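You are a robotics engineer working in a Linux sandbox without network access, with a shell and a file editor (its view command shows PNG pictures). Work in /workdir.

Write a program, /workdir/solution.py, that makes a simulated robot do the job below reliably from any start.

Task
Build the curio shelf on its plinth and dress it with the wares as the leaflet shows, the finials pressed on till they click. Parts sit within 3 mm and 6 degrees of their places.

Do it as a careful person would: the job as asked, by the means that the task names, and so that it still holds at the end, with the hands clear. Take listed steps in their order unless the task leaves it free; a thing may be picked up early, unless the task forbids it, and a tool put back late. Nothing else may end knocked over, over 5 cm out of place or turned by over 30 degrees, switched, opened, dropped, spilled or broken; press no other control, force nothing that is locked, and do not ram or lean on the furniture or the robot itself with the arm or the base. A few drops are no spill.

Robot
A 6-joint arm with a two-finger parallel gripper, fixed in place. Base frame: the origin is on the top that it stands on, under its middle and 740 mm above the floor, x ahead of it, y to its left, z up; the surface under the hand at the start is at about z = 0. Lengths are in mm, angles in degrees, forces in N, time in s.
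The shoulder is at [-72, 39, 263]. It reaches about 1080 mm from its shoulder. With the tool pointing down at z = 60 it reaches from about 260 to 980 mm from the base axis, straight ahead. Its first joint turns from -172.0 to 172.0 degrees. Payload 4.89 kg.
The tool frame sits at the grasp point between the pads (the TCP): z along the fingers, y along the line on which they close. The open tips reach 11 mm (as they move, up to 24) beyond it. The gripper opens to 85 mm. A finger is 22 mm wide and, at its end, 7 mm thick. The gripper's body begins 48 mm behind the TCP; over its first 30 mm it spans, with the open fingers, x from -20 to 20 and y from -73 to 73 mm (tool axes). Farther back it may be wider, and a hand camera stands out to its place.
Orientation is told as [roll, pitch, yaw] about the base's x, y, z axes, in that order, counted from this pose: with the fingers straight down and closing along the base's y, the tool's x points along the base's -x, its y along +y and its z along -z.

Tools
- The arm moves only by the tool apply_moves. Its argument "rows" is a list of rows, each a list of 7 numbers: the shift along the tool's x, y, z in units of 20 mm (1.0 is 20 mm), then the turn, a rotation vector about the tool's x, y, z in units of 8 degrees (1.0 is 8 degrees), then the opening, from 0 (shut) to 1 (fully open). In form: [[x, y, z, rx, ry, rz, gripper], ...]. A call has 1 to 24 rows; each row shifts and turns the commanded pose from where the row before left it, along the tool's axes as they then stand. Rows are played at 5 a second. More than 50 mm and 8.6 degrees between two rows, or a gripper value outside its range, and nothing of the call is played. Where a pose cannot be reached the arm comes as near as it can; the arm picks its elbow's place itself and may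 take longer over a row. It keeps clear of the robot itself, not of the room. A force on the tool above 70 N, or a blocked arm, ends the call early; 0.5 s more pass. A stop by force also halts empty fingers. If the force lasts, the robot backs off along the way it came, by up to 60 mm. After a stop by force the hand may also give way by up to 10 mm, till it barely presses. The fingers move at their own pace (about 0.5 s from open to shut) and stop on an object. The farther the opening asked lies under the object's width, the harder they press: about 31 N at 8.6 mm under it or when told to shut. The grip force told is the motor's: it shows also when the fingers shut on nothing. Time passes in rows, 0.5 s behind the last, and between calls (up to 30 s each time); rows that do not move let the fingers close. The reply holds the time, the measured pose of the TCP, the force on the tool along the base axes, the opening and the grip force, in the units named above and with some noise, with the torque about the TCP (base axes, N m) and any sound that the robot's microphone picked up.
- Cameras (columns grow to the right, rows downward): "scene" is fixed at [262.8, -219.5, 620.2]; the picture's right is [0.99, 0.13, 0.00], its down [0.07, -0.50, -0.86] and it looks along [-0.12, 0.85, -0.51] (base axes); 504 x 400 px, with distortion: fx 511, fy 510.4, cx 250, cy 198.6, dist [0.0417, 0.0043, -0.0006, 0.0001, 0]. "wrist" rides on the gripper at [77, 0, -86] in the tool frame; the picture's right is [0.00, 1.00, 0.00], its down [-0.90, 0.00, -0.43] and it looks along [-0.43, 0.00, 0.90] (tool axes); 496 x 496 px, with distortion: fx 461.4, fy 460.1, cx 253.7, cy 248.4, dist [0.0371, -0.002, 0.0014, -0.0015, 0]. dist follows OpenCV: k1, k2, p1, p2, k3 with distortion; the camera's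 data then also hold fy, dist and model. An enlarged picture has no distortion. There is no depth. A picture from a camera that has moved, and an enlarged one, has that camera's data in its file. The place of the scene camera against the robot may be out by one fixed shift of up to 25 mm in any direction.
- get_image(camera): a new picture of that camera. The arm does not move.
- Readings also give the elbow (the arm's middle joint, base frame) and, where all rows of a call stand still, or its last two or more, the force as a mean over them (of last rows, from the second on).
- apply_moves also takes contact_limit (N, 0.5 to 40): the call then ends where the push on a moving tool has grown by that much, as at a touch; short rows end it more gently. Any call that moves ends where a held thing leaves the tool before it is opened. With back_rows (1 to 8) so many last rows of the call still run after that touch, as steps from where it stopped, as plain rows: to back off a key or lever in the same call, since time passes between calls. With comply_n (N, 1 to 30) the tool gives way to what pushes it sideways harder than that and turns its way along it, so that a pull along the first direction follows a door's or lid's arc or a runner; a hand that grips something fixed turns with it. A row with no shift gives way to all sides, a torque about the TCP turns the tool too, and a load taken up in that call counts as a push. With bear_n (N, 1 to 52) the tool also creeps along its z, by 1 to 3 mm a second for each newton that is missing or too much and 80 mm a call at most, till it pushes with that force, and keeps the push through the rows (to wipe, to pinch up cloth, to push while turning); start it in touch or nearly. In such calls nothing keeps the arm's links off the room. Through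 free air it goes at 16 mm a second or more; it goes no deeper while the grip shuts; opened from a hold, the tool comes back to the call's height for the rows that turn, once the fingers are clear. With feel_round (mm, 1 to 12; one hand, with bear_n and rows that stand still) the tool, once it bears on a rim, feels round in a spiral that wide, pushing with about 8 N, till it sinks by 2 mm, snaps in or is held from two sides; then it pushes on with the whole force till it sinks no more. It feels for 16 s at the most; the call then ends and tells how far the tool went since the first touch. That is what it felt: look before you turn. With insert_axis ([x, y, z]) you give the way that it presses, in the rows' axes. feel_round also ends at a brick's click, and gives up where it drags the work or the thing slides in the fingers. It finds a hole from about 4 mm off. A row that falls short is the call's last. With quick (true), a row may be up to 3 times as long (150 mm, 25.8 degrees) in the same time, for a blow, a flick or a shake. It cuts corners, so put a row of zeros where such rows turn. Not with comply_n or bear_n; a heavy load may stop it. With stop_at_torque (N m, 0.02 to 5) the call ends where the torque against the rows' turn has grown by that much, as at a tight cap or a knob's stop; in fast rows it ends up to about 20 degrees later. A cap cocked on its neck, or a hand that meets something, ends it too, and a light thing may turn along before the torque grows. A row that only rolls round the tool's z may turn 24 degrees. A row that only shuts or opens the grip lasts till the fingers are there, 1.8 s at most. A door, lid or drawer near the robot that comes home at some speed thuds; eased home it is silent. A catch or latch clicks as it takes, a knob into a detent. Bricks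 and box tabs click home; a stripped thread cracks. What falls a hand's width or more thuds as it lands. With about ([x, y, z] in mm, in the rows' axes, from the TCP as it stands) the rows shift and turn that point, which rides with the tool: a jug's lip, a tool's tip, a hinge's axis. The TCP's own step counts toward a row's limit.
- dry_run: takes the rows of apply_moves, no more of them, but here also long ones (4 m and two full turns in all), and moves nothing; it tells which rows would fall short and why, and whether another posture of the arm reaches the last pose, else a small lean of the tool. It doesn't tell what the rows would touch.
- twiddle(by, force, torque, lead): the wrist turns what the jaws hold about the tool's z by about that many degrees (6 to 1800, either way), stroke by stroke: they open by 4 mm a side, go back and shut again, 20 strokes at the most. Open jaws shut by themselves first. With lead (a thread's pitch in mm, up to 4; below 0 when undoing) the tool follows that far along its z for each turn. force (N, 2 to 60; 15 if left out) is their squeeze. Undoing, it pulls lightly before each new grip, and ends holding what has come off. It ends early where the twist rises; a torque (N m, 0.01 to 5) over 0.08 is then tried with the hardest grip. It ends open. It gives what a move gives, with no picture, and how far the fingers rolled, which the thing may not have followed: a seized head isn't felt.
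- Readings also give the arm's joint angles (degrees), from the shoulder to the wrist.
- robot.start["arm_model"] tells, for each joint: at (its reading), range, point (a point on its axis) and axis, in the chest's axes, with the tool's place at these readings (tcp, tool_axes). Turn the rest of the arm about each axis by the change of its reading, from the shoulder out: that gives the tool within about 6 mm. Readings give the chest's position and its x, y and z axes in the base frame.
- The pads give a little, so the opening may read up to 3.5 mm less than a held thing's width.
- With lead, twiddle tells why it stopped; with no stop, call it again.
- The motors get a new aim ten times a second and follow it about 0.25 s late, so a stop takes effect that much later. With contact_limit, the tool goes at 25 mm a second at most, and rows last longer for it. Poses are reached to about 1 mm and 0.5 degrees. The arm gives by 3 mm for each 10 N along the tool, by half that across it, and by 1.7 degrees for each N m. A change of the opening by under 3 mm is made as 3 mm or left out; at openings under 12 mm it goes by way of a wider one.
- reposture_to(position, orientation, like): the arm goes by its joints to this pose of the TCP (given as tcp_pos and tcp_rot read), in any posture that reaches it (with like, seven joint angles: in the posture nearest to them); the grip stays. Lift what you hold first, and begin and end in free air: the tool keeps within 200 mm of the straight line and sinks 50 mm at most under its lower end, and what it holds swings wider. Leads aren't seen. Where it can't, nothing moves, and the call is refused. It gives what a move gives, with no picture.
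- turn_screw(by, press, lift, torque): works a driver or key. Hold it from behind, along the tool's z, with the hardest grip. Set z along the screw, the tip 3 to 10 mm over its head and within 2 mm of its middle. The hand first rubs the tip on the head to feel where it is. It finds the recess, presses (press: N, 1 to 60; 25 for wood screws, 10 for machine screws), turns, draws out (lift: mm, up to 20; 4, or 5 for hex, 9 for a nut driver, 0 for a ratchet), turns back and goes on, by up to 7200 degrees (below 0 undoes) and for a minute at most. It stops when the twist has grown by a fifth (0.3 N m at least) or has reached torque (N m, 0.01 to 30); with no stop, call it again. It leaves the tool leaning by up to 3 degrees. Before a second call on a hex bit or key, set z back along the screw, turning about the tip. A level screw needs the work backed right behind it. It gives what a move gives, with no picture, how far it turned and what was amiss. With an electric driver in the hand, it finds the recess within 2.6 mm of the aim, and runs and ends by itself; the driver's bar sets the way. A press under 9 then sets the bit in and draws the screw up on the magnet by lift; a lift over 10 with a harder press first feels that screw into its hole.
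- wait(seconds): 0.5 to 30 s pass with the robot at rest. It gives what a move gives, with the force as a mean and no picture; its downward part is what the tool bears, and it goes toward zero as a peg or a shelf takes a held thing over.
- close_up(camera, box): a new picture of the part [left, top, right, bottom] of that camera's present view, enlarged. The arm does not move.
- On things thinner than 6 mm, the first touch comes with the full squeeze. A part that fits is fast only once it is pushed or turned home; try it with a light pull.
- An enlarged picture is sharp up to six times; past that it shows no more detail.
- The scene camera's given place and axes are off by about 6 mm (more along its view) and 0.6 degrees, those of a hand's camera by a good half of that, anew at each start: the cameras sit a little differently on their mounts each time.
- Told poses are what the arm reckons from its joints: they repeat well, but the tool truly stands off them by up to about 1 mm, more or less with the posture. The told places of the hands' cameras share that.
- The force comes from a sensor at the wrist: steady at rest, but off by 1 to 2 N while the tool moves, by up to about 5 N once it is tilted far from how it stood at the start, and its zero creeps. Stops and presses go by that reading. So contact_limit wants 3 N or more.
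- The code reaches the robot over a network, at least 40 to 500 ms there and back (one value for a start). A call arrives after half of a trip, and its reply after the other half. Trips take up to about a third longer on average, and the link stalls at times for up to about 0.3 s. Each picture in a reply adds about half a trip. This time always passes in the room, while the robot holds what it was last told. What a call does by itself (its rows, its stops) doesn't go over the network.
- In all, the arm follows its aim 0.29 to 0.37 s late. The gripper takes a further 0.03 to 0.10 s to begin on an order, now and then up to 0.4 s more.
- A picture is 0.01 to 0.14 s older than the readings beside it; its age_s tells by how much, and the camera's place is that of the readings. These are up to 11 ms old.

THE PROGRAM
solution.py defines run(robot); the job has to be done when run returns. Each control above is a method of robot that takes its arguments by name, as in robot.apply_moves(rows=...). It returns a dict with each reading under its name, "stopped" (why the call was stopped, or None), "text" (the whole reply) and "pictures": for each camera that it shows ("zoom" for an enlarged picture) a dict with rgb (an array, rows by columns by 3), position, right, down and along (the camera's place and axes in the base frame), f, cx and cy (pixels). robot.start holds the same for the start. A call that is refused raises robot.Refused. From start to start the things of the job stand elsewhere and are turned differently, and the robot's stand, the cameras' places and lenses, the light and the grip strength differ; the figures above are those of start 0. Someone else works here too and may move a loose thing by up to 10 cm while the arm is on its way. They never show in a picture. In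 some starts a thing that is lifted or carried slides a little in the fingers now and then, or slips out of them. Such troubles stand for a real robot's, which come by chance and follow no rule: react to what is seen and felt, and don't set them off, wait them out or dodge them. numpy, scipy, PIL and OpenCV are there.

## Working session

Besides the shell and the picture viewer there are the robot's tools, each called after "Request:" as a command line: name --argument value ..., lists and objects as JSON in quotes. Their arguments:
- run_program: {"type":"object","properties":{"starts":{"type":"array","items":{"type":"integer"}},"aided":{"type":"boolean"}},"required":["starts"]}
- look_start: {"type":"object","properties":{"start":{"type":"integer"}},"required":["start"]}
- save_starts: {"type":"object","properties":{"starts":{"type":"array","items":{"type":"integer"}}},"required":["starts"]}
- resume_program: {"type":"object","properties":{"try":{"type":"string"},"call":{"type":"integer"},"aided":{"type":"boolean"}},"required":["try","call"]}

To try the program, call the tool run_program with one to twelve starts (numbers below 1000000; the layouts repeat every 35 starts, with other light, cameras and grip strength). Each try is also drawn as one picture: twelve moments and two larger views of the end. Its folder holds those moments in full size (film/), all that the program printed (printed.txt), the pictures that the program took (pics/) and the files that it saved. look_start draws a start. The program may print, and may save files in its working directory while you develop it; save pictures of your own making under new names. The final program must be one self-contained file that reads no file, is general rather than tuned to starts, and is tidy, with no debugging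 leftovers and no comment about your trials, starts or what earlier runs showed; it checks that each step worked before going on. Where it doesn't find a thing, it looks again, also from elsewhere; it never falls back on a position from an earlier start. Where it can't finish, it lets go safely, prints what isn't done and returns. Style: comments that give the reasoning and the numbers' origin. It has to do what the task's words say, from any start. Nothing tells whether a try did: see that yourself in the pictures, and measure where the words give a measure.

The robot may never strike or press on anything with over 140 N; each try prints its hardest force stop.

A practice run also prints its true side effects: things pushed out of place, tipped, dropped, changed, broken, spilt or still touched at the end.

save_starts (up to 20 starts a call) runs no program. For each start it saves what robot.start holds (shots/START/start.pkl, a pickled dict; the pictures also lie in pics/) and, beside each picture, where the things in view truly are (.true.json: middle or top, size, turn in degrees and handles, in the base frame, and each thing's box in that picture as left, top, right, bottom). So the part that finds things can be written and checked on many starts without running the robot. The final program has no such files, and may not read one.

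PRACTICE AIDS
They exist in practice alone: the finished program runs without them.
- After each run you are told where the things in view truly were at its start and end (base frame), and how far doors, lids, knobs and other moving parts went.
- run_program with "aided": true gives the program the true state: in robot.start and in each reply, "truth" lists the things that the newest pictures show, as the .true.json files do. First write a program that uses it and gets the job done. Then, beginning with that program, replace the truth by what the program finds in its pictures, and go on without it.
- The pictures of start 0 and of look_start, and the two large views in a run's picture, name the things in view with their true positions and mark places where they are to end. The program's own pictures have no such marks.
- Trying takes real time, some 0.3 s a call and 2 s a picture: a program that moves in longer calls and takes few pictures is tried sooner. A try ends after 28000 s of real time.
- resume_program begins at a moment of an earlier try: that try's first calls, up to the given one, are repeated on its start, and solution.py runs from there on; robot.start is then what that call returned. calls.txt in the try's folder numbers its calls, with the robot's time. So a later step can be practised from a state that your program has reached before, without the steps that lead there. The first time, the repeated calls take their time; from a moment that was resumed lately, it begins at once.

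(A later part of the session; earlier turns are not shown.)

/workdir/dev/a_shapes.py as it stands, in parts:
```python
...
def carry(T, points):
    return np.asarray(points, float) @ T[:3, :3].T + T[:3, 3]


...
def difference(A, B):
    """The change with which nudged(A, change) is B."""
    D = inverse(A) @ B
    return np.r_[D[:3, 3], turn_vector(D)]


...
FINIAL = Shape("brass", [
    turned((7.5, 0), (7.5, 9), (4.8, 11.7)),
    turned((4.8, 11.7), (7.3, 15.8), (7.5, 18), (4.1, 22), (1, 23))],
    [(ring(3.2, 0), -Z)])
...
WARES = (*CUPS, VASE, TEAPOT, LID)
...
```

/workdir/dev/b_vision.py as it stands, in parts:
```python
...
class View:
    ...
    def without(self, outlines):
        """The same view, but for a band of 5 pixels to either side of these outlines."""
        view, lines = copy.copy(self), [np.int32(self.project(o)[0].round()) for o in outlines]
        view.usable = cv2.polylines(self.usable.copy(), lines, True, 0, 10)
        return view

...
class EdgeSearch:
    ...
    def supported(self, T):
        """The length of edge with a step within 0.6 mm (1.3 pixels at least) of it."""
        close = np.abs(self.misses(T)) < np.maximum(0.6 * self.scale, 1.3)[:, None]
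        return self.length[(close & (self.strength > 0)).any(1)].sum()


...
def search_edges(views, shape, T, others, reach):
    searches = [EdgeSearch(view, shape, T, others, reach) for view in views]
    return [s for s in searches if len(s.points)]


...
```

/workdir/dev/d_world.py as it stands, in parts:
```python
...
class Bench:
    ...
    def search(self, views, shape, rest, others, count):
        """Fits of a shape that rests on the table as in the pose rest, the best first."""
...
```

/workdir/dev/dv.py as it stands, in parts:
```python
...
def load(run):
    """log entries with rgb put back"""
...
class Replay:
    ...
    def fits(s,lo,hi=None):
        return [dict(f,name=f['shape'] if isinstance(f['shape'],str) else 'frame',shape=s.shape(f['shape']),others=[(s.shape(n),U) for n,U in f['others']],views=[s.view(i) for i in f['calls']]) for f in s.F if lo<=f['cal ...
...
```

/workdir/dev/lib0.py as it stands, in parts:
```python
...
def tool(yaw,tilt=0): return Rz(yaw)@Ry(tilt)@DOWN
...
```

View /workdir/runs/057_start132/film.png

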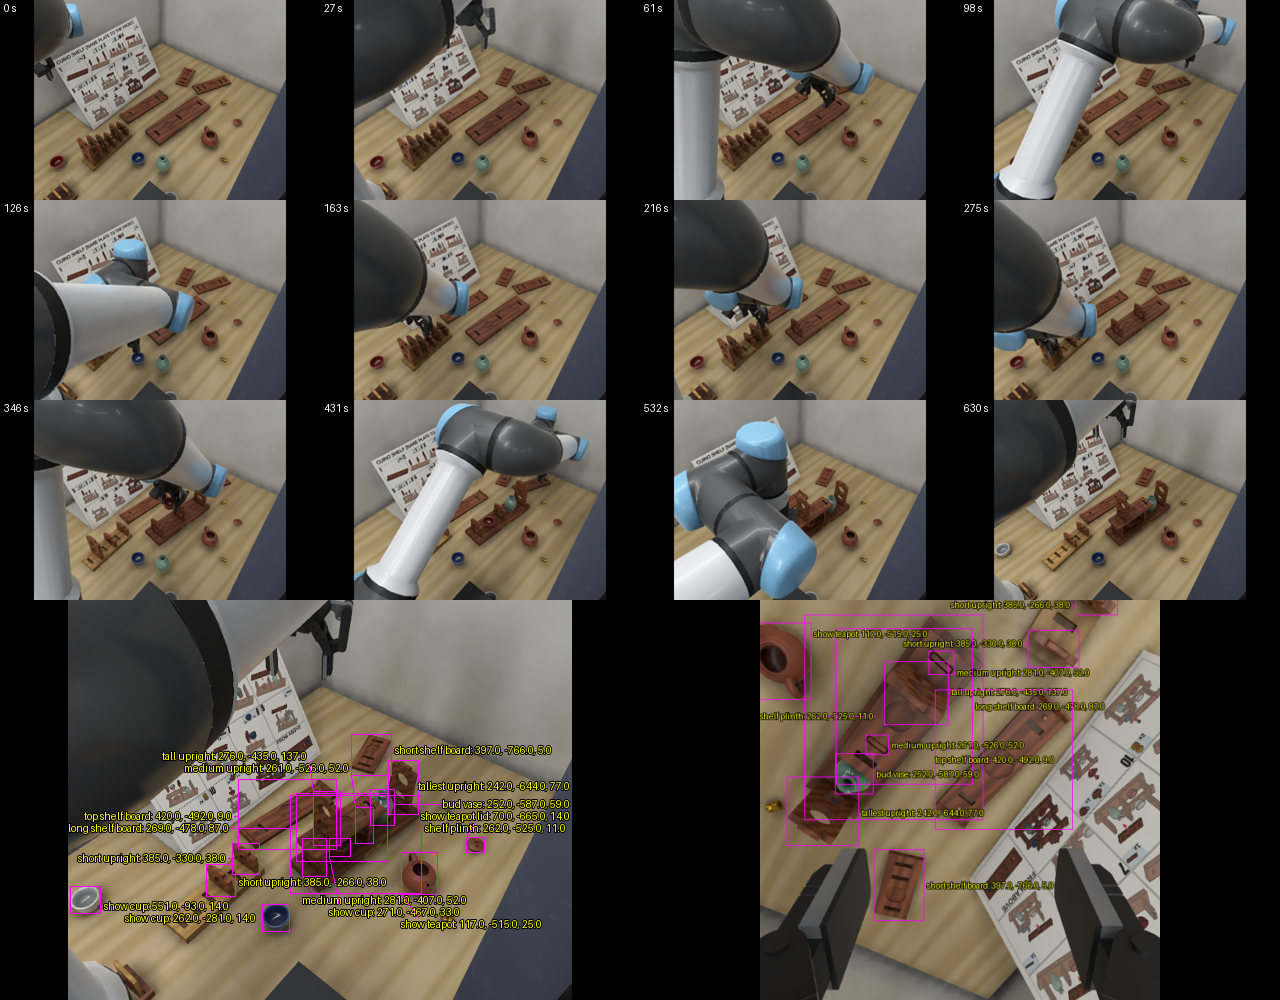

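```bash
cd /workdir/dev; cat t65.py; OMP_NUM_THREADS=1 python3 t65.py 057_start132 WHITE_CUP 351 356 358 360 372 374 378
```

```text
from dv import *
# t65.py run SHAPE call,call : crops round the fitted shape
R=Replay(sys.argv[1]); ims=[]
for c in map(int,sys.argv[3].split(',')):
    f=[f for f in R.fits(c) if f['name']==sys.argv[2]][-1]
    im=cv2.resize(draw(f['views'][0],f['shape'],f['T'],f['others'],k=4,gain=1.2,crop=int(os.environ.get('C',40))),(400,400),interpolation=cv2.INTER_AREA); cv2.putText(im,str(c),(5,20),0,.6,(0,255,255),2); ims.append(im)
while len(ims)%4: ims.append(0*ims[0])
cv2.imwrite('../v/a.png',np.vstack([np.hstack(ims[i:i+4]) for i in range(0,len(ims),4)]))
```

```bash
cd /workdir/dev; OMP_NUM_THREADS=1 C=25 python3 t65.py 057_start132 WHITE_CUP 351,356,358,360,366,372,374,378; python3 - <<'E'
import pickle
L=pickle.load(open('../runs/057_start132/log.pkl','rb'))
for i in range(349,380):
    n,k,r=L[i]
    if 'tcp_pos' in r: print(i,n,r['tcp_pos'],r['tcp_rot'],r['ft_force'],r['finger_gap'],r['stopped'],len(k.get('rows',[])))
E
```

```text
349 apply_moves [88.3, -239.7, 28.2] [-0.2, 51.9, -75.5] [0.4, 0.5, -0.4] 46.8 None 3
350 apply_moves [88.7, -239.4, 58.1] [-0.3, 51.9, -75.5] [0.4, -0.1, -0.9] 46.8 None 9
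355 apply_moves [268.3, -483.5, 139.8] [0.6, 52.1, -88.8] [0.0, 0.0, -0.6] 46.8 None 22
357 apply_moves [267.4, -484.2, 123.0] [-0.1, 51.8, -89.3] [0.0, 0.2, -1.1] 46.8 None 4
359 apply_moves [267.3, -484.0, 142.6] [-0.1, 51.8, -89.3] [-0.4, 0.2, -1.3] 46.8 None 5
361 apply_moves [267.7, -484.6, 162.5] [-0.1, 51.8, -89.3] [0.1, 0.4, -0.9] 46.8 None 5
363 apply_moves [267.6, -484.2, 182.3] [-0.1, 51.8, -89.3] [0.1, -0.1, -1.3] 46.8 None 5
365 apply_moves [267.8, -484.3, 202.0] [-0.1, 51.8, -89.3] [0.1, -0.1, -0.8] 46.8 None 5
367 apply_moves [268.3, -485.1, 222.7] [-0.1, 51.8, -89.3] [-0.1, 0.3, -0.8] 46.8 None 5
369 apply_moves [267.9, -484.7, 242.2] [-0.1, 51.8, -89.3] [-0.4, 0.1, -1.7] 46.8 None 5
371 apply_moves [268.1, -484.7, 262.0] [-0.1, 51.8, -89.3] [0.0, 0.9, -1.2] 46.8 None 5
373 apply_moves [268.0, -484.6, 282.1] [-0.1, 51.8, -89.3] [-0.2, -0.1, -1.3] 46.8 None 5
376 apply_moves [549.1, -94.7, 78.2] [-0.3, 50.5, -130.2] [-1.0, 0.1, -1.1] 46.8 None 24
377 apply_moves [549.5, -94.6, 78.0] [-0.3, 50.5, -130.2] [-1.0, 0.3, -1.0] 46.8 None 1
379 apply_moves [550.6, -94.0, 30.6] [-0.3, 50.5, -130.2] [-0.8, -0.1, -0.8] 46.8 None 16
```

View /workdir/v/a.png

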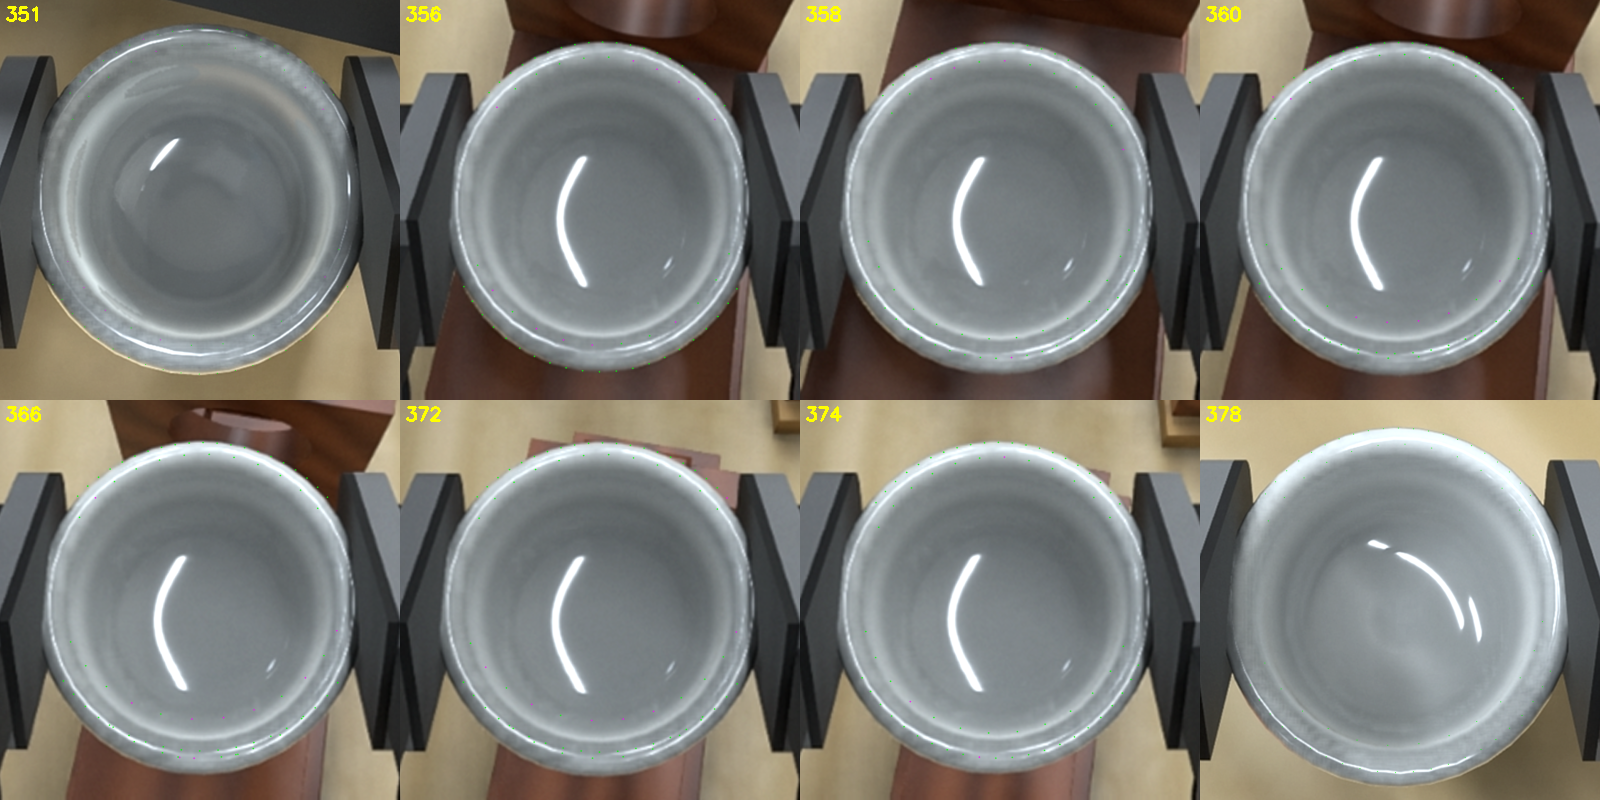

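```bash
cd /workdir/dev; cat > t81.py <<'E'
"""held jumps of wares, with what followed"""
import glob,sys,re,numpy as np
n=0
for d in sorted(sum((glob.glob(f'/workdir/runs/{a}*') for a in sys.argv[1:]),[])):
    cur=None; L=open(d+'/trace.txt').read().split('\n')
    blocks=[]
    for l in L:
        if '] == ' in l: blocks.append([l])
        elif blocks: blocks[-1].append(l)
    for b in blocks:
        if not re.search('cup|vase|teapot|lid',b[0]): continue
        n+=1
        H=[(l.split(']')[0][1:],np.array(re.search(r'held \[(.*?)\]',l).group(1).split(),float),l.split(']')[-1].split()[0]) for l in b if '  held [' in l]
        if any(np.linalg.norm(h[1][3:5])>4 or np.linalg.norm(h[1][:3])>3 for h in H):
            P=[l for l in b if 'placed' in l or 'TROUBLE' in l][:2]
            print(d[-12:],re.sub(r'\[.*?\]','',b[0])[3:30],re.findall(r'\[([^\]]*)\]',b[0])[-1],'|',*['%s:%.0fmm/%.0fd s%s'%(c,np.linalg.norm(v[:3]),np.linalg.norm(v[3:5]),s) for c,v,s in H[:5]],'|',*[re.sub(r'\s+',' ',p)[6:70] for p in P])
print(n)
E
python3 t81.py 054 055 057
```

```text
054_start118  white cup put_home      -0.  90. 158. | 344:4mm/0d s0.82 348:0mm/1d s0.75 350:0mm/0d s0.79 | placed [1.65 0.92 0.4 0.03 0.34 0. ] 0.90 0.99487346 309.41
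055_start114  vase put_home     -12.  91.   7. | 425:0mm/0d s0.81 429:0mm/0d s0.70 431:5mm/6d s0.76 433:1mm/0d s0.73 | placed [ 1.78 -0.33 -0.37 -0.07 0.12 0. ] 0.80 0.94263947 219.21
055_start123  vase put_home      -0.  90. -57. | 204:0mm/0d s0.51 207:10mm/11d s0.58 209:11mm/7d s0.69 211:0mm/0d s0.62 | placed [-0.73 -0.26 -0.08 -0.03 0.22 -0. ] 0.72 0.9516622 218.40
055_start123  white cup put_home      -7. 100.  55. | 300:1mm/1d s0.61 303:4mm/1d s0.82 305:0mm/0d s0.89 | placed [ 1.82 0.76 -0.35 0.03 0.45 0. ] 0.84 0.9250778 309.59
055_start124  vase put_home     -0. 90.  7. | 215:4mm/3d s0.51 218:0mm/0d s0.38 220:0mm/0d s0.60 | placed [-1.1 -0.55 -0.09 0.1 -0.13 -0. ] 0.83 0.9570985 216.86
057_start123  white cup put_home      -7. 100.  54. | 365:2mm/2d s0.56 368:0mm/0d s0.61 370:7mm/2d s0.72 372:1mm/0d s0.85 374:0mm/0d s0.77 | placed [ 1.69 0.69 -0.14 -0.07 0.44 0. ] 0.87 0.92749316 308.94
057_start132  white cup put_home     52. 86.  3. | 351:1mm/0d s0.82 356:0mm/0d s0.79 358:4mm/12d s0.95 360:0mm/0d s0.89 362:0mm/0d s0.91 | TROUBLE the white cup has slid too far in the fingers  TROUBLE there is no place to put down the white cup 
057_start134  lid put_home     -24.  90.  -0. | 726:0mm/0d s0.77 730:0mm/0d s0.87 732:6mm/12d s0.88 734:0mm/0d s0.85 | placed [ 4.84 0.55 2.26 1.47 -10.75 -0. ] 0.91 1.0 84.84 TROUBLE the lid doesn't seem to sit well 
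057_start135  white cup put_home      11.  94. -18. | 311:6mm/6d s0.82 314:8mm/6d s0.81 316:0mm/0d s0.85 | placed [ 0.32 0.75 0.61 -0.11 0.19 -0. ] 0.83 1.0 287.01
223
```

```bash
cd /workdir/dev; sed -n '/== lid/,$p' ../runs/057_start134/trace.txt | grep -v "feel" | cut -c1-170; python3 - <<'E'
import pickle
L=pickle.load(open('../runs/057_start134/log.pkl','rb'))
last=None
for i,(n,k,r) in enumerate(L):
    for t in r.get('truth') or []:
        if 'lid' in t['name'] and i>720:
            s=(t['centre'],t['tilt'],t['foot_top_z'],t['yaw'])
            if s!=last: print(i,s)
            last=s
E
```

```text
[717] == lid put_home [ 422.59 -907.71    0.04] [ 283.77 -524.72  230.14] [-14.  70. -53.] [-24.  90.  -0.]
[720]  refit lid [ 1.2   0.75 -0.17  0.03  0.05 -0.1 ] 0.96 1.0 136.95
[723]  refit lid [ 0.45 -0.32 -0.01  0.03  0.06 -0.08] 0.83 0.99185264 119.61
[723]  at grip [ 0.12  0.19 -0.36  0.19 -0.33  0.02]
[724]  gap 12.80 10 [1.64 0.32 0.46]
[726]  held [-0.04  0.1   0.1  -0.01  0.05  0.01] 0.77 0.9611375 99.62
[730]  held [ 0.12  0.11 -0.05  0.09 -0.08  0.01] 0.87 0.9817467 54.35
[730]  shelf [-0.02  0.09 -0.12  0.   -0.    0.  ] 1.00 1.0 251.62
[730]  bearer [-0.19 -0.13  0.02 -0.    0.   -0.01] 0.87 0.999056 363.82
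[730]  miss [ 0.34 -0.86 18.1  -0.03 -0.09  0.  ]
[732]  held [-5.21  3.13  0.83  5.94 10.07 -0.02] 0.88 0.9822479 76.01
[732]  shelf [-0.   -0.02  0.03  0.    0.    0.01] 0.85 1.0 242.09
[732]  bearer [ 0.09 -0.02  0.01 -0.    0.   -0.04] 0.94 1.0 277.88
[732]  miss [-5.65  2.68  1.45  5.92  9.99 -0.  ]
[734]  held [ 0.07 -0.04  0.05 -0.02 -0.02 -0.  ] 0.85 0.9776644 79.49
[734]  shelf [-0.11  0.16 -0.08  0.01  0.    0.2 ] 0.73 1.0 191.78
[734]  bearer [ 0.01  0.05  0.01 -0.    0.   -0.03] 0.94 0.9999192 288.84
[734]  miss [-0.45 -0.55  0.31 -0.03  0.2  -0.  ]
[745]  down 2.24 [-1.48 -0.06 -1.7   0.08  0.07 -0.03] [-0.1   1.47  2.95] 10
[748]  shelf [-0.28 -0.16 -0.14  0.   -0.   -0.09] 0.98 1.0 273.53
[748]  bearer [ 0.57 -0.13 -0.01 -0.    0.   -0.03] 0.92 1.0 257.07
[748]  placed [  4.84   0.55   2.26   1.47 -10.75  -0.  ] 0.91 1.0 84.84
[748] TROUBLE the lid doesn't seem to sit well 
[761] near lid [ 283.82 -526.94  245.03] 4
[761]   check plinth 1.90 0.84 0.9947367 2845.67
[761]   anyhow [ 283.23 -527.35  247.4 ] [-0.01 -0.03  1.  ] 0.70 1.0 529.89 True
[761]   anyhow [ 283.23 -527.35  247.7 ] [ 0.01 -0.02  1.  ] 0.74 1.0 529.99 True
[761]   anyhow [ 277.93 -517.83  218.6 ] [-0.13 -0.2  -0.97] 0.00 0.00 0.00 True
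[761]   anyhow [ 277.58 -523.62  221.66] [-0.13 -0.05 -0.99] 0.00 0.00 0.00 True
[761]   anyhow [ 278.39 -496.4   209.22] [-0.05 -0.45 -0.89] 0.33 0.99081177 300.61 True
[761]   anyhow [ 278.31 -516.81  215.23] [ 0.41 -0.15 -0.9 ] 0.00 0.00 0.00 True
[761]   anyhow [ 282.03 -523.32  224.92] [0.14 0.95 0.28] 0.87 1.0 86.62 True
[761]   anyhow [ 277.43 -525.4   216.48] [ 0.07 -0.01 -1.  ] 0.00 0.00 0.00 True
[761]   anyhow [ 284.35 -499.45  213.49] [-0.24 -0.8  -0.55] 0.55 1.0 193.39 True
[761]   anyhow [ 280.91 -484.43  207.61] [-0.46  0.6  -0.66] 0.30 1.0 418.60 True
[761]   anyhow [ 278.42 -492.95  205.94] [-0.35 -0.52 -0.78] 0.30 1.0 321.76 True
[761]   anyhow [ 281.75 -489.49  211.43] [-0.85  0.22 -0.47] 0.37 1.0 332.30 True
[761]   anyhow [ 277.93 -517.83  218.6 ] [0. 0. 1.] 0.00 0.00 0.00 True
[761]   anyhow [ 277.76 -497.35  212.17] [-0.1   0.04  0.99] 0.41 1.0 159.59 True
[773] close lid [ 283.23 -527.35  247.7 ] 4
[773]   anyhow [ 284.18 -526.14  246.54] [ 0.09 -0.03  1.  ] 0.82 0.99846476 549.61 True
[773]   anyhow [ 283.87 -526.59  245.97] [-0.02 -0.02  1.  ] 0.73 0.99943155 553.85 True
[773]   anyhow [ 283.28 -524.88  246.15] [0.11 0.01 0.99] 0.87 0.99937266 548.02 True
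[773]   anyhow [ 284.07 -527.93  233.33] [-0.2   0.1  -0.98] 0.66 0.9972248 1042.55 True
[773]   anyhow [ 283.96 -527.17  233.29] [-0.02 -0.06 -1.  ] 0.66 1.0 1039.37 True
[773]   anyhow [ 283.79 -527.12  233.98] [-0.15 -0.02 -0.99] 0.64 0.99780643 1045.04 True
[773]   anyhow [ 283.85 -527.27  233.8 ] [-0.    0.09 -1.  ] 0.66 1.0 1043.69 True
[773]   anyhow [ 283.5  -524.54  230.31] [-0.12  0.04 -0.99] 0.54 1.0 955.16 True
[773]   anyhow [ 277.14 -503.04  215.28] [-0.9  -0.12 -0.42] 0.31 1.0 78.54 True
[773]   anyhow [ 273.34 -538.31  204.98] [-0.09  0.23 -0.97] 0.50 1.0 81.08 True
[773]   anyhow [ 283.31 -553.61  205.63] [-0.48  0.28 -0.83] 0.56 1.0 196.26 True
[773]   anyhow [ 269.62 -503.86  204.43] [ 0.82  0.27 -0.51] 0.40 1.0 20.91 True
[773]   anyhow [ 269.68 -506.18  203.87] [ 0.45  0.57 -0.69] 0.31 1.0 78.60 True
[773]   anyhow [ 283.26 -524.85  246.03] [ 0.01 -0.1   0.99] 0.85 0.9986187 548.95 True
[773]   anyhow [ 275.61 -507.72  214.63] [ 0.01 -0.    1.  ] 0.25 1.0 53.20 True
[773] FOUND lid [ 283.28 -524.88  246.15] [0.11 0.01 0.99] 0.87
[780] inspect 2
[780]   check left medium upright 1.94 0.83 0.95977026 430.69
[780]   check middle medium upright 2.05 0.90 1.0 432.44
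[780]   check tallest upright 1.24 0.88 0.8411093 810.34
[780]   check red cup 1.93 0.81 0.7927414 268.55
[780]   check vase 1.49 0.69 0.6006873 365.09
[780]   check long board 0.46 0.64 0.9980435 1040.56
[780]   check tall upright 1.60 0.94 0.8027918 755.97
[780]   check white cup 2.02 0.62 0.6366397 334.49
[780]   check lower short upright 2.20 0.80 0.9179898 370.88
[780]   check short board 2.33 0.88 0.9633214 938.43
[780]   check upper short upright 2.30 0.90 0.978125 319.87
[780]   check blue cup 2.57 0.87 0.7886876 255.34
[780]   check top board 1.79 0.83 1.0 1413.61
[780]   check teapot 0.96 0.80 1.0 528.82
[780]   check lid 0.61 0.73 0.9984109 217.10
721 ([424.0, -907.0, 14.0], 0, [0.0, 27.0], -118.0)
724 ([424.0, -907.0, 14.0], 1, [0.0, 28.0], -118.0)
725 ([424.0, -907.0, 44.0], 1, [30.0, 58.0], -118.0)
728 ([284.0, -524.0, 294.0], 1, [280.0, 308.0], -172.0)
729 ([284.0, -524.0, 273.0], 1, [259.0, 287.0], -172.0)
731 ([284.0, -523.0, 256.0], 1, [242.0, 269.0], -172.0)
733 ([284.0, -527.0, 255.0], 12, [238.0, 272.0], -172.0)
735 ([285.0, -527.0, 255.0], 12, [238.0, 272.0], -172.0)
737 ([285.0, -527.0, 254.0], 12, [237.0, 271.0], -172.0)
738 ([285.0, -527.0, 253.0], 12, [236.0, 270.0], -172.0)
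739 ([285.0, -527.0, 251.0], 12, [234.0, 268.0], -172.0)
740 ([285.0, -527.0, 250.0], 12, [233.0, 267.0], -172.0)
741 ([285.0, -527.0, 249.0], 12, [232.0, 266.0], -172.0)
742 ([285.0, -526.0, 248.0], 12, [231.0, 265.0], -172.0)
743 ([285.0, -526.0, 246.0], 12, [229.0, 263.0], -172.0)
745 ([285.0, -527.0, 246.0], 12, [228.0, 263.0], -172.0)
746 ([285.0, -526.0, 245.0], 12, [228.0, 263.0], -172.0)
```

```bash
cd /workdir/dev; cat > t82.py <<'E'
"""true motion of held parts in the tool frame"""
import glob,sys,re,pickle,numpy as np
from scipy.spatial.transform import Rotation
np.set_printoptions(precision=0,suppress=True)
NM={'cup':'show cup','vase':'bud vase','teapot':'show teapot','lid':'show teapot lid','finial':'brass finial','upright':'upright','board':'board'}
def told(r):
    T=np.eye(4); T[:3,3]=r['tcp_pos']; T[:3,:3]=Rotation.from_euler('xyz',r['tcp_rot'],degrees=True).as_matrix()@np.diag([-1.,1,-1]); return T
def carries(d):
    L=pickle.load(open(d+'/log.pkl','rb')); tr=open(d+'/trace.txt').read().split('\n'); blocks=[]
    for l in tr:
        if '] == ' in l: blocks.append([l])
        elif blocks: blocks[-1].append(l)
    for b in blocks:
        g=[int(l[1:l.index(']')]) for l in b if '  gap ' in l]
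        if not g or 'slide' in b[0]: continue
        kind=next(k for k in NM if k in b[0].split('put_')[0].split()[-1]); c=g[0]; seq=[]; tool=None
        for i in range(c,len(L)):
            n,k,r=L[i]
            if n=='apply_moves' and k['rows'][-1][6]>0: break
            if 'tcp_pos' in r: tool=told(r); gap=r['finger_gap']
            ts=[t for t in r.get('truth') or [] if (t['name']==NM[kind] or kind in('upright','board') and t['name'].endswith(kind))]
            if not ts or n=='dry_run': continue
            t=min(ts,key=lambda t:np.linalg.norm(t['centre']-tool[:3,3])); p=tool[:3,:3].T@(t['centre']-tool[:3,3])
            if np.linalg.norm(p)>110 or gap<3: break
            seq.append((i,n,p,t['tilt'],tool,gap,r))
        yield b,kind,seq
if __name__=='__main__':
  import collections; N=collections.Counter()
  for d in sorted(sum((glob.glob(f'/workdir/runs/{a}*') for a in sys.argv[1:]),[])):
    for b,kind,seq in carries(d):
        if len(seq)<3: continue
        N[kind]+=1; looks=[s[0] for s in seq if s[1] in('get_image','close_up')]
        out=[]
        for a,c in zip(seq,seq[1:]):
            dp=c[4][:3,:3]@(c[2]-a[2]); rot=np.degrees(np.arccos(np.clip(a[4][2,:3]@c[4][2,:3],-1,1)))
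            if np.linalg.norm(dp)>2.4 or abs(c[3]-a[3])>rot+2.5:
                out.append('@%d look%d/%d mv%.0f d%s t%d>%d'%(c[0],sum(l<c[0] for l in looks),len(looks),np.linalg.norm(c[4][:3,3]-a[4][:3,3]),dp,a[3],c[3]))
        if out and kind not in ('upright','board') or out and '-a' in sys.argv: print(d[-12:],kind,b[0].split()[-0 if 0 else 3][:0],*out[:4],'DROP' if any('DROP' in l for l in b) else '')
  print(N)
E
python3 t82.py 049 054 055 057
```

```text
049_start103 cup  @315 look1/3 mv246 d[-0. -1.  1.] t0>5 
049_start103 teapot  @781 look1/3 mv170 d[-0. -1.  1.] t1>4 
049_start104 cup  @480 look1/3 mv165 d[1. 0. 1.] t0>5 
055_start116 teapot  @793 look0/0 mv31 d[  9.   2. -29.] t0>28 DROP
055_start124 lid  @699 look1/3 mv279 d[-1.  0.  3.] t0>2 
055_start128 lid  @839 look16/20 mv184 d[0. 1. 2.] t15>11 
057_start133 teapot  @681 look1/3 mv358 d[2. 1. 0.] t0>0 
057_start136 finial  @591 look1/2 mv25 d[-1. -2.  1.] t90>3 
057_start137 finial  @718 look1/1 mv471 d[ 1.  0. -6.] t0>1 
Counter({'upright': 264, 'board': 147, 'cup': 121, 'vase': 42, 'teapot': 37, 'lid': 36, 'finial': 27})
```

```bash
cd /workdir/dev; cat > t83.py <<'E'
"""cumulative true motion of held parts at each look, against the estimate's jumps"""
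from t82 import *
import collections; N=collections.Counter()
for d in sorted(sum((glob.glob(f'/workdir/runs/{a}*') for a in sys.argv[1:]),[])):
    for b,kind,seq in carries(d):
        if len(seq)<3: continue
        H={int(l[1:l.index(']')]):(np.array(re.search(r'held \[(.*?)\]',l).group(1).split(),float),l.split(']')[-1].split()[0]) for l in b if '  held [' in l}
        N[kind]+=1; a=seq[0]; out=[]; big=False
        for c in seq:
            if c[0] in H:
                dp=c[4][:3,:3]@(c[2]-a[2]); rot=np.degrees(np.arccos(np.clip(a[4][2,:3]@c[4][2,:3],-1,1))); h,s=H[c[0]]
                real=np.linalg.norm(dp)>3 or abs(c[3]-a[3])>rot+3.5; est=np.linalg.norm(h[:3])>3 or np.linalg.norm(h[3:5])>4
                big|=real or est
                out.append('@%d T%.0f/%d(r%.0f)%s E%.0f/%.0f%s s%s'%(c[0],np.linalg.norm(dp),c[3]-a[3],rot,'*'*bool(real),np.linalg.norm(h[:3]),np.linalg.norm(h[3:5]),'!'*bool(est),s)); a=c
        if big: print(d[-12:].replace('_start','_'),kind,' | '.join(out[:5]),'DROP' if any('DROP' in l for l in b) else '')
print(N)
E
python3 t83.py 049 054 055 057
```

```text
049_100 upright @123 T9/1(r0)* E8/1! s0.91 | @126 T1/-1(r1) E0/0 s0.86 | @128 T1/0(r0) E0/0 s0.86 
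049_102 upright @176 T0/0(r0) E0/0 s0.97 | @180 T3/-10(r11)* E0/3 s0.99 
049_103 upright @86 T1/0(r0) E1/0 s0.94 | @90 T6/1(r1)* E5/0! s0.91 | @92 T1/-1(r1) E0/0 s0.90 
049_103 upright @149 T1/0(r0) E1/0 s0.95 | @153 T3/0(r1)* E2/0 s0.93 | @155 T1/0(r0) E0/0 s0.93 | @157 T1/0(r0) E0/0 s0.93 | @159 T1/0(r0) E0/0 s0.92 
049_103 cup @313 T1/0(r0) E0/0 s0.91 | @316 T1/5(r0)* E1/0 s0.80 | @318 T0/0(r0) E0/0 s0.80 
049_103 board @406 T1/0(r0) E0/0 s0.95 | @409 T4/0(r0)* E4/1! s0.98 | @411 T0/0(r0) E0/0 s0.95 | @413 T1/1(r0) E0/0 s0.96 
049_103 teapot @778 T1/2(r0) E1/1 s0.86 | @782 T3/2(r1) E2/5! s0.95 | @784 T0/-3(r5) E0/0 s0.95 
049_104 cup @478 T0/0(r0) E0/0 s0.93 | @481 T1/4(r0)* E1/1 s0.85 | @483 T1/0(r1) E1/0 s0.91 
049_104 board @571 T1/0(r0) E1/1 s1.00 | @575 T6/4(r1)* E6/3! s0.99 
049_105 cup @625 T0/0(r0) E1/0 s0.93 | @628 T0/1(r1) E5/3! s0.91 | @630 T1/3(r3) E0/0 s0.84 
049_107 cup @465 T1/0(r0) E4/1! s0.81 | @468 T1/1(r1) E2/1 s0.78 | @470 T0/-1(r1) E0/0 s0.79 
049_107 upright @516 T0/0(r0) E0/0 s0.88 | @520 T2/0(r0) E3/1! s0.78 DROP
054_108 upright @86 T0/0(r0) E1/0 s0.95 | @90 T7/0(r0)* E7/0! s0.90 | @92 T1/0(r0) E0/0 s0.90 
054_111 upright @232 T1/0(r0) E0/0 s0.91 | @236 T7/0(r0)* E6/0! s0.84 | @238 T1/0(r1) E0/0 s0.86 
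054_112 board @83 T0/0(r0) E0/0 s0.97 | @88 T5/5(r0)* E5/5! s0.98 
054_113 upright @148 T1/0(r0) E1/0 s0.92 | @152 T6/0(r0)* E7/0! s0.86 | @154 T1/1(r0) E0/0 s0.90 
054_113 upright @396 T0/0(r0) E1/1 s0.85 | @399 T5/1(r1)* E4/0! s0.86 | @401 T1/0(r0) E0/0 s0.87 
054_114 upright @132 T1/0(r0) E1/0 s0.95 | @136 T5/0(r0)* E6/0! s0.89 | @138 T1/0(r0) E0/0 s0.92 
054_114 upright @321 T8/0(r0)* E8/0! s0.93 | @324 T1/0(r1) E0/0 s0.89 | @326 T1/0(r0) E0/0 s0.92 
054_118 upright @121 T0/0(r0) E1/0 s0.91 | @125 T4/0(r0)* E2/0 s0.80 | @127 T1/0(r0) E1/0 s0.85 
054_118 board @277 T1/0(r0) E0/0 s0.99 | @281 T4/1(r0)* E4/1! s0.98 | @283 T1/-1(r1) E0/0 s0.99 | @285 T1/0(r0) E0/0 s0.98 
054_118 cup @344 T1/0(r0) E4/0! s0.82 | @348 T1/0(r0) E0/1 s0.75 | @350 T0/1(r1) E0/0 s0.79 
054_119 upright @333 T1/0(r0) E0/0 s0.84 | @336 T7/0(r0)* E5/0! s0.77 | @338 T1/0(r0) E0/0 s0.75 
055_114 upright @132 T1/0(r0) E0/0 s0.96 | @138 T35/3(r0)* E24/26! s0.57 | @141 T1/23(r27) E0/0 s0.70 | @143 T1/-1(r1) E49/12! s0.80 | @145 T5/3(r12)* E28/2! s0.70 DROP
055_114 upright @235 T1/0(r0) E0/0 s0.97 | @239 T5/-89(r90)* E5/1! s0.99 | @241 T0/-1(r1) E0/0 s0.98 | @257 T0/1(r0) E1/1 s0.97 | @259 T0/-1(r1) E0/0 s0.96 
055_114 upright @363 T8/0(r0)* E8/1! s0.97 | @367 T4/-13(r16)* E7/3! s0.95 | @369 T1/-3(r3) E0/0 s0.94 
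055_114 vase @425 T1/0(r0) E0/0 s0.81 | @429 T1/1(r0) E0/0 s0.70 | @431 T1/0(r0) E5/6! s0.76 | @433 T1/5(r6) E1/0 s0.73 
055_123 vase @204 T1/0(r0) E0/0 s0.51 | @207 T1/1(r1) E10/11! s0.58 | @209 T1/10(r10) E11/7! s0.69 | @211 T1/-7(r7) E0/0 s0.62 
055_123 cup @300 T0/0(r0) E1/1 s0.61 | @303 T0/1(r1) E4/1! s0.82 | @305 T1/-1(r1) E0/0 s0.89 
055_124 vase @215 T1/1(r0) E4/3! s0.51 | @218 T1/2(r4) E0/0 s0.38 | @220 T1/0(r0) E0/0 s0.60 
055_124 lid @697 T0/0(r0) E0/0 s1.00 | @700 T3/2(r0)* E1/2 s0.83 | @702 T0/-1(r1) E0/0 s0.86 
055_125 board @487 T0/0(r0) E9/0! s0.42 | @490 T1/0(r0) E0/0 s0.42 | @492 T1/0(r0) E0/0 s0.45 | @494 T0/0(r0) E1/0 s0.46 | @496 T0/0(r0) E0/0 s0.44 
055_125 board @624 T0/0(r0) E1/0 s0.37 | @627 T1/1(r1) E0/0 s0.39 | @629 T0/-1(r1) E0/0 s0.41 | @631 T1/0(r0) E0/0 s0.41 | @644 T1/0(r0) E0/0 s0.41 
055_126 finial @580 T1/0(r0) E4/15! s0.96 | @584 T1/-75(r75) E0/0 s1.00 
055_128 board @363 T0/0(r0) E0/0 s0.98 | @367 T3/4(r0)* E2/4! s0.99 | @369 T1/-3(r4) E0/0 s1.00 | @371 T1/0(r0) E0/0 s1.00 
057_109 upright @86 T1/0(r0) E1/0 s0.97 | @89 T1/0(r0) E0/0 s0.87 | @91 T11/0(r0)* E11/0! s0.89 
057_109 board @239 T1/0(r0) E1/0 s1.00 | @242 T4/0(r0)* E4/0! s0.99 | @244 T0/0(r0) E0/0 s0.98 | @246 T1/0(r0) E0/0 s0.98 
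057_109 upright @271 T0/0(r0) E1/0 s0.95 | @274 T6/0(r0)* E5/0! s0.90 | @276 T1/0(r0) E0/0 s0.89 
057_109 upright @330 T0/0(r0) E0/0 s0.86 | @333 T7/1(r0)* E6/1! s0.84 | @335 T1/0(r1) E0/0 s0.87 
057_123 cup @365 T0/0(r0) E2/2 s0.56 | @368 T1/2(r2) E0/0 s0.61 | @370 T1/0(r0) E7/2! s0.72 | @372 T1/-2(r2) E1/0 s0.85 | @374 T0/0(r0) E0/0 s0.77 
057_132 cup @351 T1/0(r0) E1/0 s0.82 | @356 T0/1(r1) E0/0 s0.79 | @358 T1/-1(r1) E4/12! s0.95 | @360 T1/0(r0) E0/0 s0.89 | @362 T1/0(r0) E0/0 s0.91 
057_133 upright @103 T1/0(r0) E0/0 s0.98 | @107 T3/0(r0)* E2/0 s0.83 | @109 T1/0(r0) E1/0 s0.91 
057_134 lid @726 T1/0(r0) E0/0 s0.77 | @730 T1/0(r0) E0/0 s0.87 | @732 T1/0(r0) E6/12! s0.88 | @734 T1/11(r11) E0/0 s0.85 
057_135 upright @87 T1/0(r0) E1/0 s0.94 | @91 T4/0(r0)* E4/1! s0.90 | @93 T0/0(r0) E0/0 s0.88 
057_135 cup @311 T1/0(r0) E6/6! s0.82 | @314 T1/6(r6) E8/6! s0.81 | @316 T1/-5(r7) E0/0 s0.85 
057_136 upright @308 T4/1(r0)* E4/1! s0.92 | @311 T6/0(r1)* E6/1! s0.90 | @313 T1/-1(r1) E0/0 s0.88 
057_137 upright @325 T1/0(r0) E0/1 s0.84 | @328 T5/1(r1)* E4/1! s0.85 | @330 T1/-1(r1) E0/0 s0.87 
057_137 board @358 T1/0(r0) E1/0 s0.99 | @361 T1/0(r0) E0/0 s0.97 | @363 T1/0(r0) E0/0 s0.96 | @365 T5/1(r1)* E5/1! s0.97 | @367 T1/0(r1) E0/0 s0.96 
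Counter({'upright': 264, 'board': 147, 'cup': 121, 'vase': 42, 'teapot': 37, 'lid': 36, 'finial': 27})
```

```bash
cd /workdir/dev; cat > t84.py <<'E'
import glob,sys,re,pickle,numpy as np
for d in sorted(sum((glob.glob(f'/workdir/runs/{a}*') for a in sys.argv[2:]),[])):
    L=pickle.load(open(d+'/log.pkl','rb')); cur=''; down=''
    for l in open(d+'/trace.txt').read().split('\n'):
        if '] == ' in l: cur=l
        if ' down ' in l: down=l.split()[2]
        if 'placed' in l and sys.argv[1] in cur:
            c=int(l[1:l.index(']')]); nm={'lid':'show teapot lid','teapot':'show teapot','vase':'bud vase'}[sys.argv[1]]
            t=[t for n,k,r in L[:c+1] for t in r.get('truth') or [] if t['name']==nm][-1]
            print(d[-12:],'down',down,re.sub(r'\s+',' ',l.split('placed')[1])[:60],'true tilt',t['tilt'],t['centre'][2])
E
python3 t84.py lid 049 054 055 057
```

```text
049_start103 down 1.87  [ 1.36 -0.12 0.37 0.05 0.04 -0. ] 0.84 1.0 133.54 true tilt 0 243.0
049_start107 down -1.16  [-0.07 1.47 0.38 -0.16 -0.02 -0. ] 0.79 1.0 111.30 true tilt 0 243.0
054_start108 down -0.54  [ 0.41 0.64 2.25 -1.33 -0.05 -0. ] 0.85 0.9992708 134.10 true tilt 1 243.0
054_start109 down -1.22  [ 0.37 -1.47 0.41 -0.04 -0.03 0. ] 0.84 1.0 134.67 true tilt 1 243.0
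054_start110 down -0.50  [0.63 0.03 0.06 0. 0.24 0. ] 0.89 1.0 126.05 true tilt 0 243.0
054_start111 down -0.38  [-1.24 0.21 0.02 0. -0.02 -0. ] 0.60 0.9998155 133.60 true tilt 0 243.0
054_start112 down -0.20  [ 0.2 0.12 0.36 0.01 -0.19 0. ] 0.95 1.0 133.41 true tilt 0 243.0
054_start113 down -0.62  [ 0.54 1.04 0.14 -0.18 -0.1 0. ] 0.80 1.0 133.52 true tilt 0 243.0
054_start115 down 0.55  [ 0.55 -1.1 0.22 0.09 -0.06 0. ] 0.83 1.0 132.95 true tilt 0 243.0
054_start117 down -0.43  [ 0.56 -0.11 0.21 0.21 -0.12 0. ] 0.80 1.0 134.71 true tilt 0 243.0
054_start118 down -1.46  [-0.22 0.32 -0.06 0.01 0.07 -0. ] 0.70 1.0 133.98 true tilt 0 243.0
054_start119 down 1.72  [ 0.03 -0.67 0.18 -0.1 0. 0. ] 0.92 1.0 137.11 true tilt 0 243.0
055_start114 down -0.08  [ 0.02 0.03 1.71 -0.74 -0.67 -0. ] 0.99 1.0 135.70 true tilt 0 243.0
055_start116 down -0.20  [ 0.46 -0.13 0.16 -0.07 -0.11 0. ] 0.85 1.0 133.56 true tilt 0 243.0
055_start120 down -0.48  [-0.39 0.09 3.22 -0.2 -0.91 0. ] 0.94 1.0 133.50 true tilt 0 243.0
055_start121 down -0.66  [-0.02 0.52 0.3 0.25 -0.14 0. ] 0.76 1.0 134.11 true tilt 0 243.0
055_start122 down -0.92  [ 0.19 0.29 0.21 -0.08 0.12 0. ] 0.88 0.999706 134.63 true tilt 0 243.0
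055_start124 down -1.38  [-0.66 0.09 0.04 -0.03 -0.04 -0. ] 0.80 1.0 129.53 true tilt 0 243.0
055_start125 down -0.57  [-0.08 -0.04 3.08 0.67 -1.54 0. ] 0.99 1.0 135.82 true tilt 0 243.0
055_start126 down -0.82  [ 0.02 -0.05 0.19 -0.3 -0.01 0. ] 0.78 1.0 126.04 true tilt 0 243.0
055_start127 down -0.27  [ 0.34 -0.01 0.24 -0.03 -0.09 0. ] 0.96 1.0 133.55 true tilt 0 243.0
055_start128 down -0.38  [-0.11 0.89 0.17 0.07 -0.08 0. ] 0.76 1.0 134.25 true tilt 0 243.0
055_start129 down -0.41  [ 0.43 -0.29 0.18 -0.01 -0.05 -0. ] 0.96 1.0 134.10 true tilt 0 243.0
057_start109 down -1.15  [ 0.19 -0.19 0.21 -0.12 0.03 -0. ] 0.95 1.0 138.97 true tilt 0 243.0
057_start130 down -0.49  [ 0.08 -0.3 0.12 0.09 -0. -0. ] 0.91 1.0 138.42 true tilt 0 243.0
057_start131 down -1.08  [-0.51 0.01 0.1 0.05 -0.12 0. ] 0.89 1.0 138.14 true tilt 0 243.0
057_start133 down -0.74  [-0.04 0.29 0.17 0.13 -0.04 -0. ] 0.92 1.0 138.62 true tilt 0 243.0
057_start134 down 2.24  [ 4.84 0.55 2.26 1.47 -10.75 -0. ] 0.91 1.0 84.84 true tilt 12 245.0
057_start135 down -1.11  [ 0.1 -0.45 0.06 0.08 0.01 -0. ] 0.80 1.0 136.21 true tilt 0 243.0
057_start136 down -0.54  [-0.33 0.24 0.21 -0.13 0.08 0. ] 0.89 0.99959534 138.35 true tilt 0 243.0
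057_start137 down -1.04  [-1.36 0.48 0.07 -0.01 -0.17 0. ] 0.76 1.0 138.19 true tilt 0 243.0
057_start138 down -0.86  [-0.09 -0.08 0.11 0.13 -0.02 -0. ] 0.79 1.0 138.60 true tilt 0 243.0
057_start139 down -1.04  [-0.62 0.22 -0.04 -0.08 -0.16 0. ] 0.74 1.0 138.04 true tilt 0 243.0
```

```bash
cd /workdir/dev; cat > t85.py <<'E'
"""near and far supports of held wares"""
from dv import *
import glob,re
for d in sorted(sum((glob.glob(f'/workdir/runs/{a}*') for a in sys.argv[1:]),[])):
    run=os.path.basename(d); R=Replay(run); cur=''
    for l in open(d+'/trace.txt').read().split('\n'):
        if '] == ' in l: cur=l
        if '  held [' in l and re.search('cup|vase|teapot|lid|finial',cur):
            c=int(l[1:l.index(']')])
            raw=[f for f in R.F if f['call']==c and isinstance(f['shape'],str) and globals()[f['shape']] in (*WARES,FINIAL) and f['reach'] in (2.5,10)]
            if len(raw)<2: continue
            F=[f for f in R.fits(c) if f['name']==raw[0]['shape'] and f['reach'] in (2.5,10)]
            v=F[0]['views'][0]; T=F[0]['start']
            if F[0]['shape'] in WARES:
                rims=(carry(U,rim) for s,U in F[0]['others'] for rim,_ in s.rims); v=v.without(r for r in rims if np.linalg.norm(r.mean(0)-T[:3,3])<50)
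            S=[]
            for f in F:
                s=search_edges([v],f['shape'],f['T'],f['others'],1.0); seen=sum(x.length.sum() for x in s); S.append((sum(x.supported(f['T']) for x in s)/max(seen,1),seen,difference(T,f['T'])))
            near=S[0]; far=max(S[1:],key=lambda s:s[0]*min(s[1],near[1]/2))
            if far[0]>near[0]+0.08: print(run[:3],run[-3:],c,F[0]['name'],'near %.2f %d far %.2f %d'%(*near[:2],*far[:2]),'%.0fmm %.0fdeg'%(np.linalg.norm(far[2][:3]),np.linalg.norm(far[2][3:5])),flush=True)
E
(OMP_NUM_THREADS=1 python3 t85.py 057_start1[02] 057_start13[0-3] > /tmp/a.txt 2>&1 &  OMP_NUM_THREADS=1 python3 t85.py 057_start13[4-9] > /tmp/b.txt 2>&1; wait); cat /tmp/a.txt /tmp/b.txt
```

```text
057 109 536 FINIAL near 0.71 34 far 0.96 33 2mm 4deg
057 109 647 TEAPOT near 0.85 233 far 0.94 221 1mm 0deg
057 123 365 WHITE_CUP near 0.42 189 far 0.56 186 2mm 2deg
057 123 370 WHITE_CUP near 0.56 151 far 0.69 177 7mm 2deg
057 131 440 BLUE_CUP near 0.84 193 far 0.96 197 1mm 1deg
057 131 519 FINIAL near 0.75 34 far 1.00 36 4mm 14deg
057 132 358 WHITE_CUP near 0.74 187 far 0.94 196 5mm 13deg
057 132 374 WHITE_CUP near 0.80 217 far 0.95 203 9mm 14deg
057 133 685 TEAPOT near 0.86 273 far 0.95 280 1mm 1deg
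057 134 632 FINIAL near 0.66 34 far 0.75 35 4mm 13deg
057 134 726 LID near 0.77 99 far 0.91 101 4mm 8deg
057 134 732 LID near 0.71 81 far 0.88 68 5mm 11deg
057 135 311 WHITE_CUP near 0.72 225 far 0.81 222 6mm 6deg
057 135 314 WHITE_CUP near 0.68 176 far 0.80 165 8mm 6deg
057 135 703 FINIAL near 0.88 28 far 0.96 28 2mm 1deg
057 135 782 LID near 0.76 46 far 0.93 44 2mm 2deg
057 136 699 FINIAL near 0.88 34 far 0.96 36 2mm 2deg
057 137 720 FINIAL near 0.17 29 far 1.00 42 4mm 3deg
057 137 796 LID near 0.72 33 far 1.00 28 1mm 0deg
057 138 647 TEAPOT near 0.83 268 far 0.93 270 1mm 1deg
057 139 602 FINIAL near 0.61 37 far 0.72 36 3mm 12deg
```

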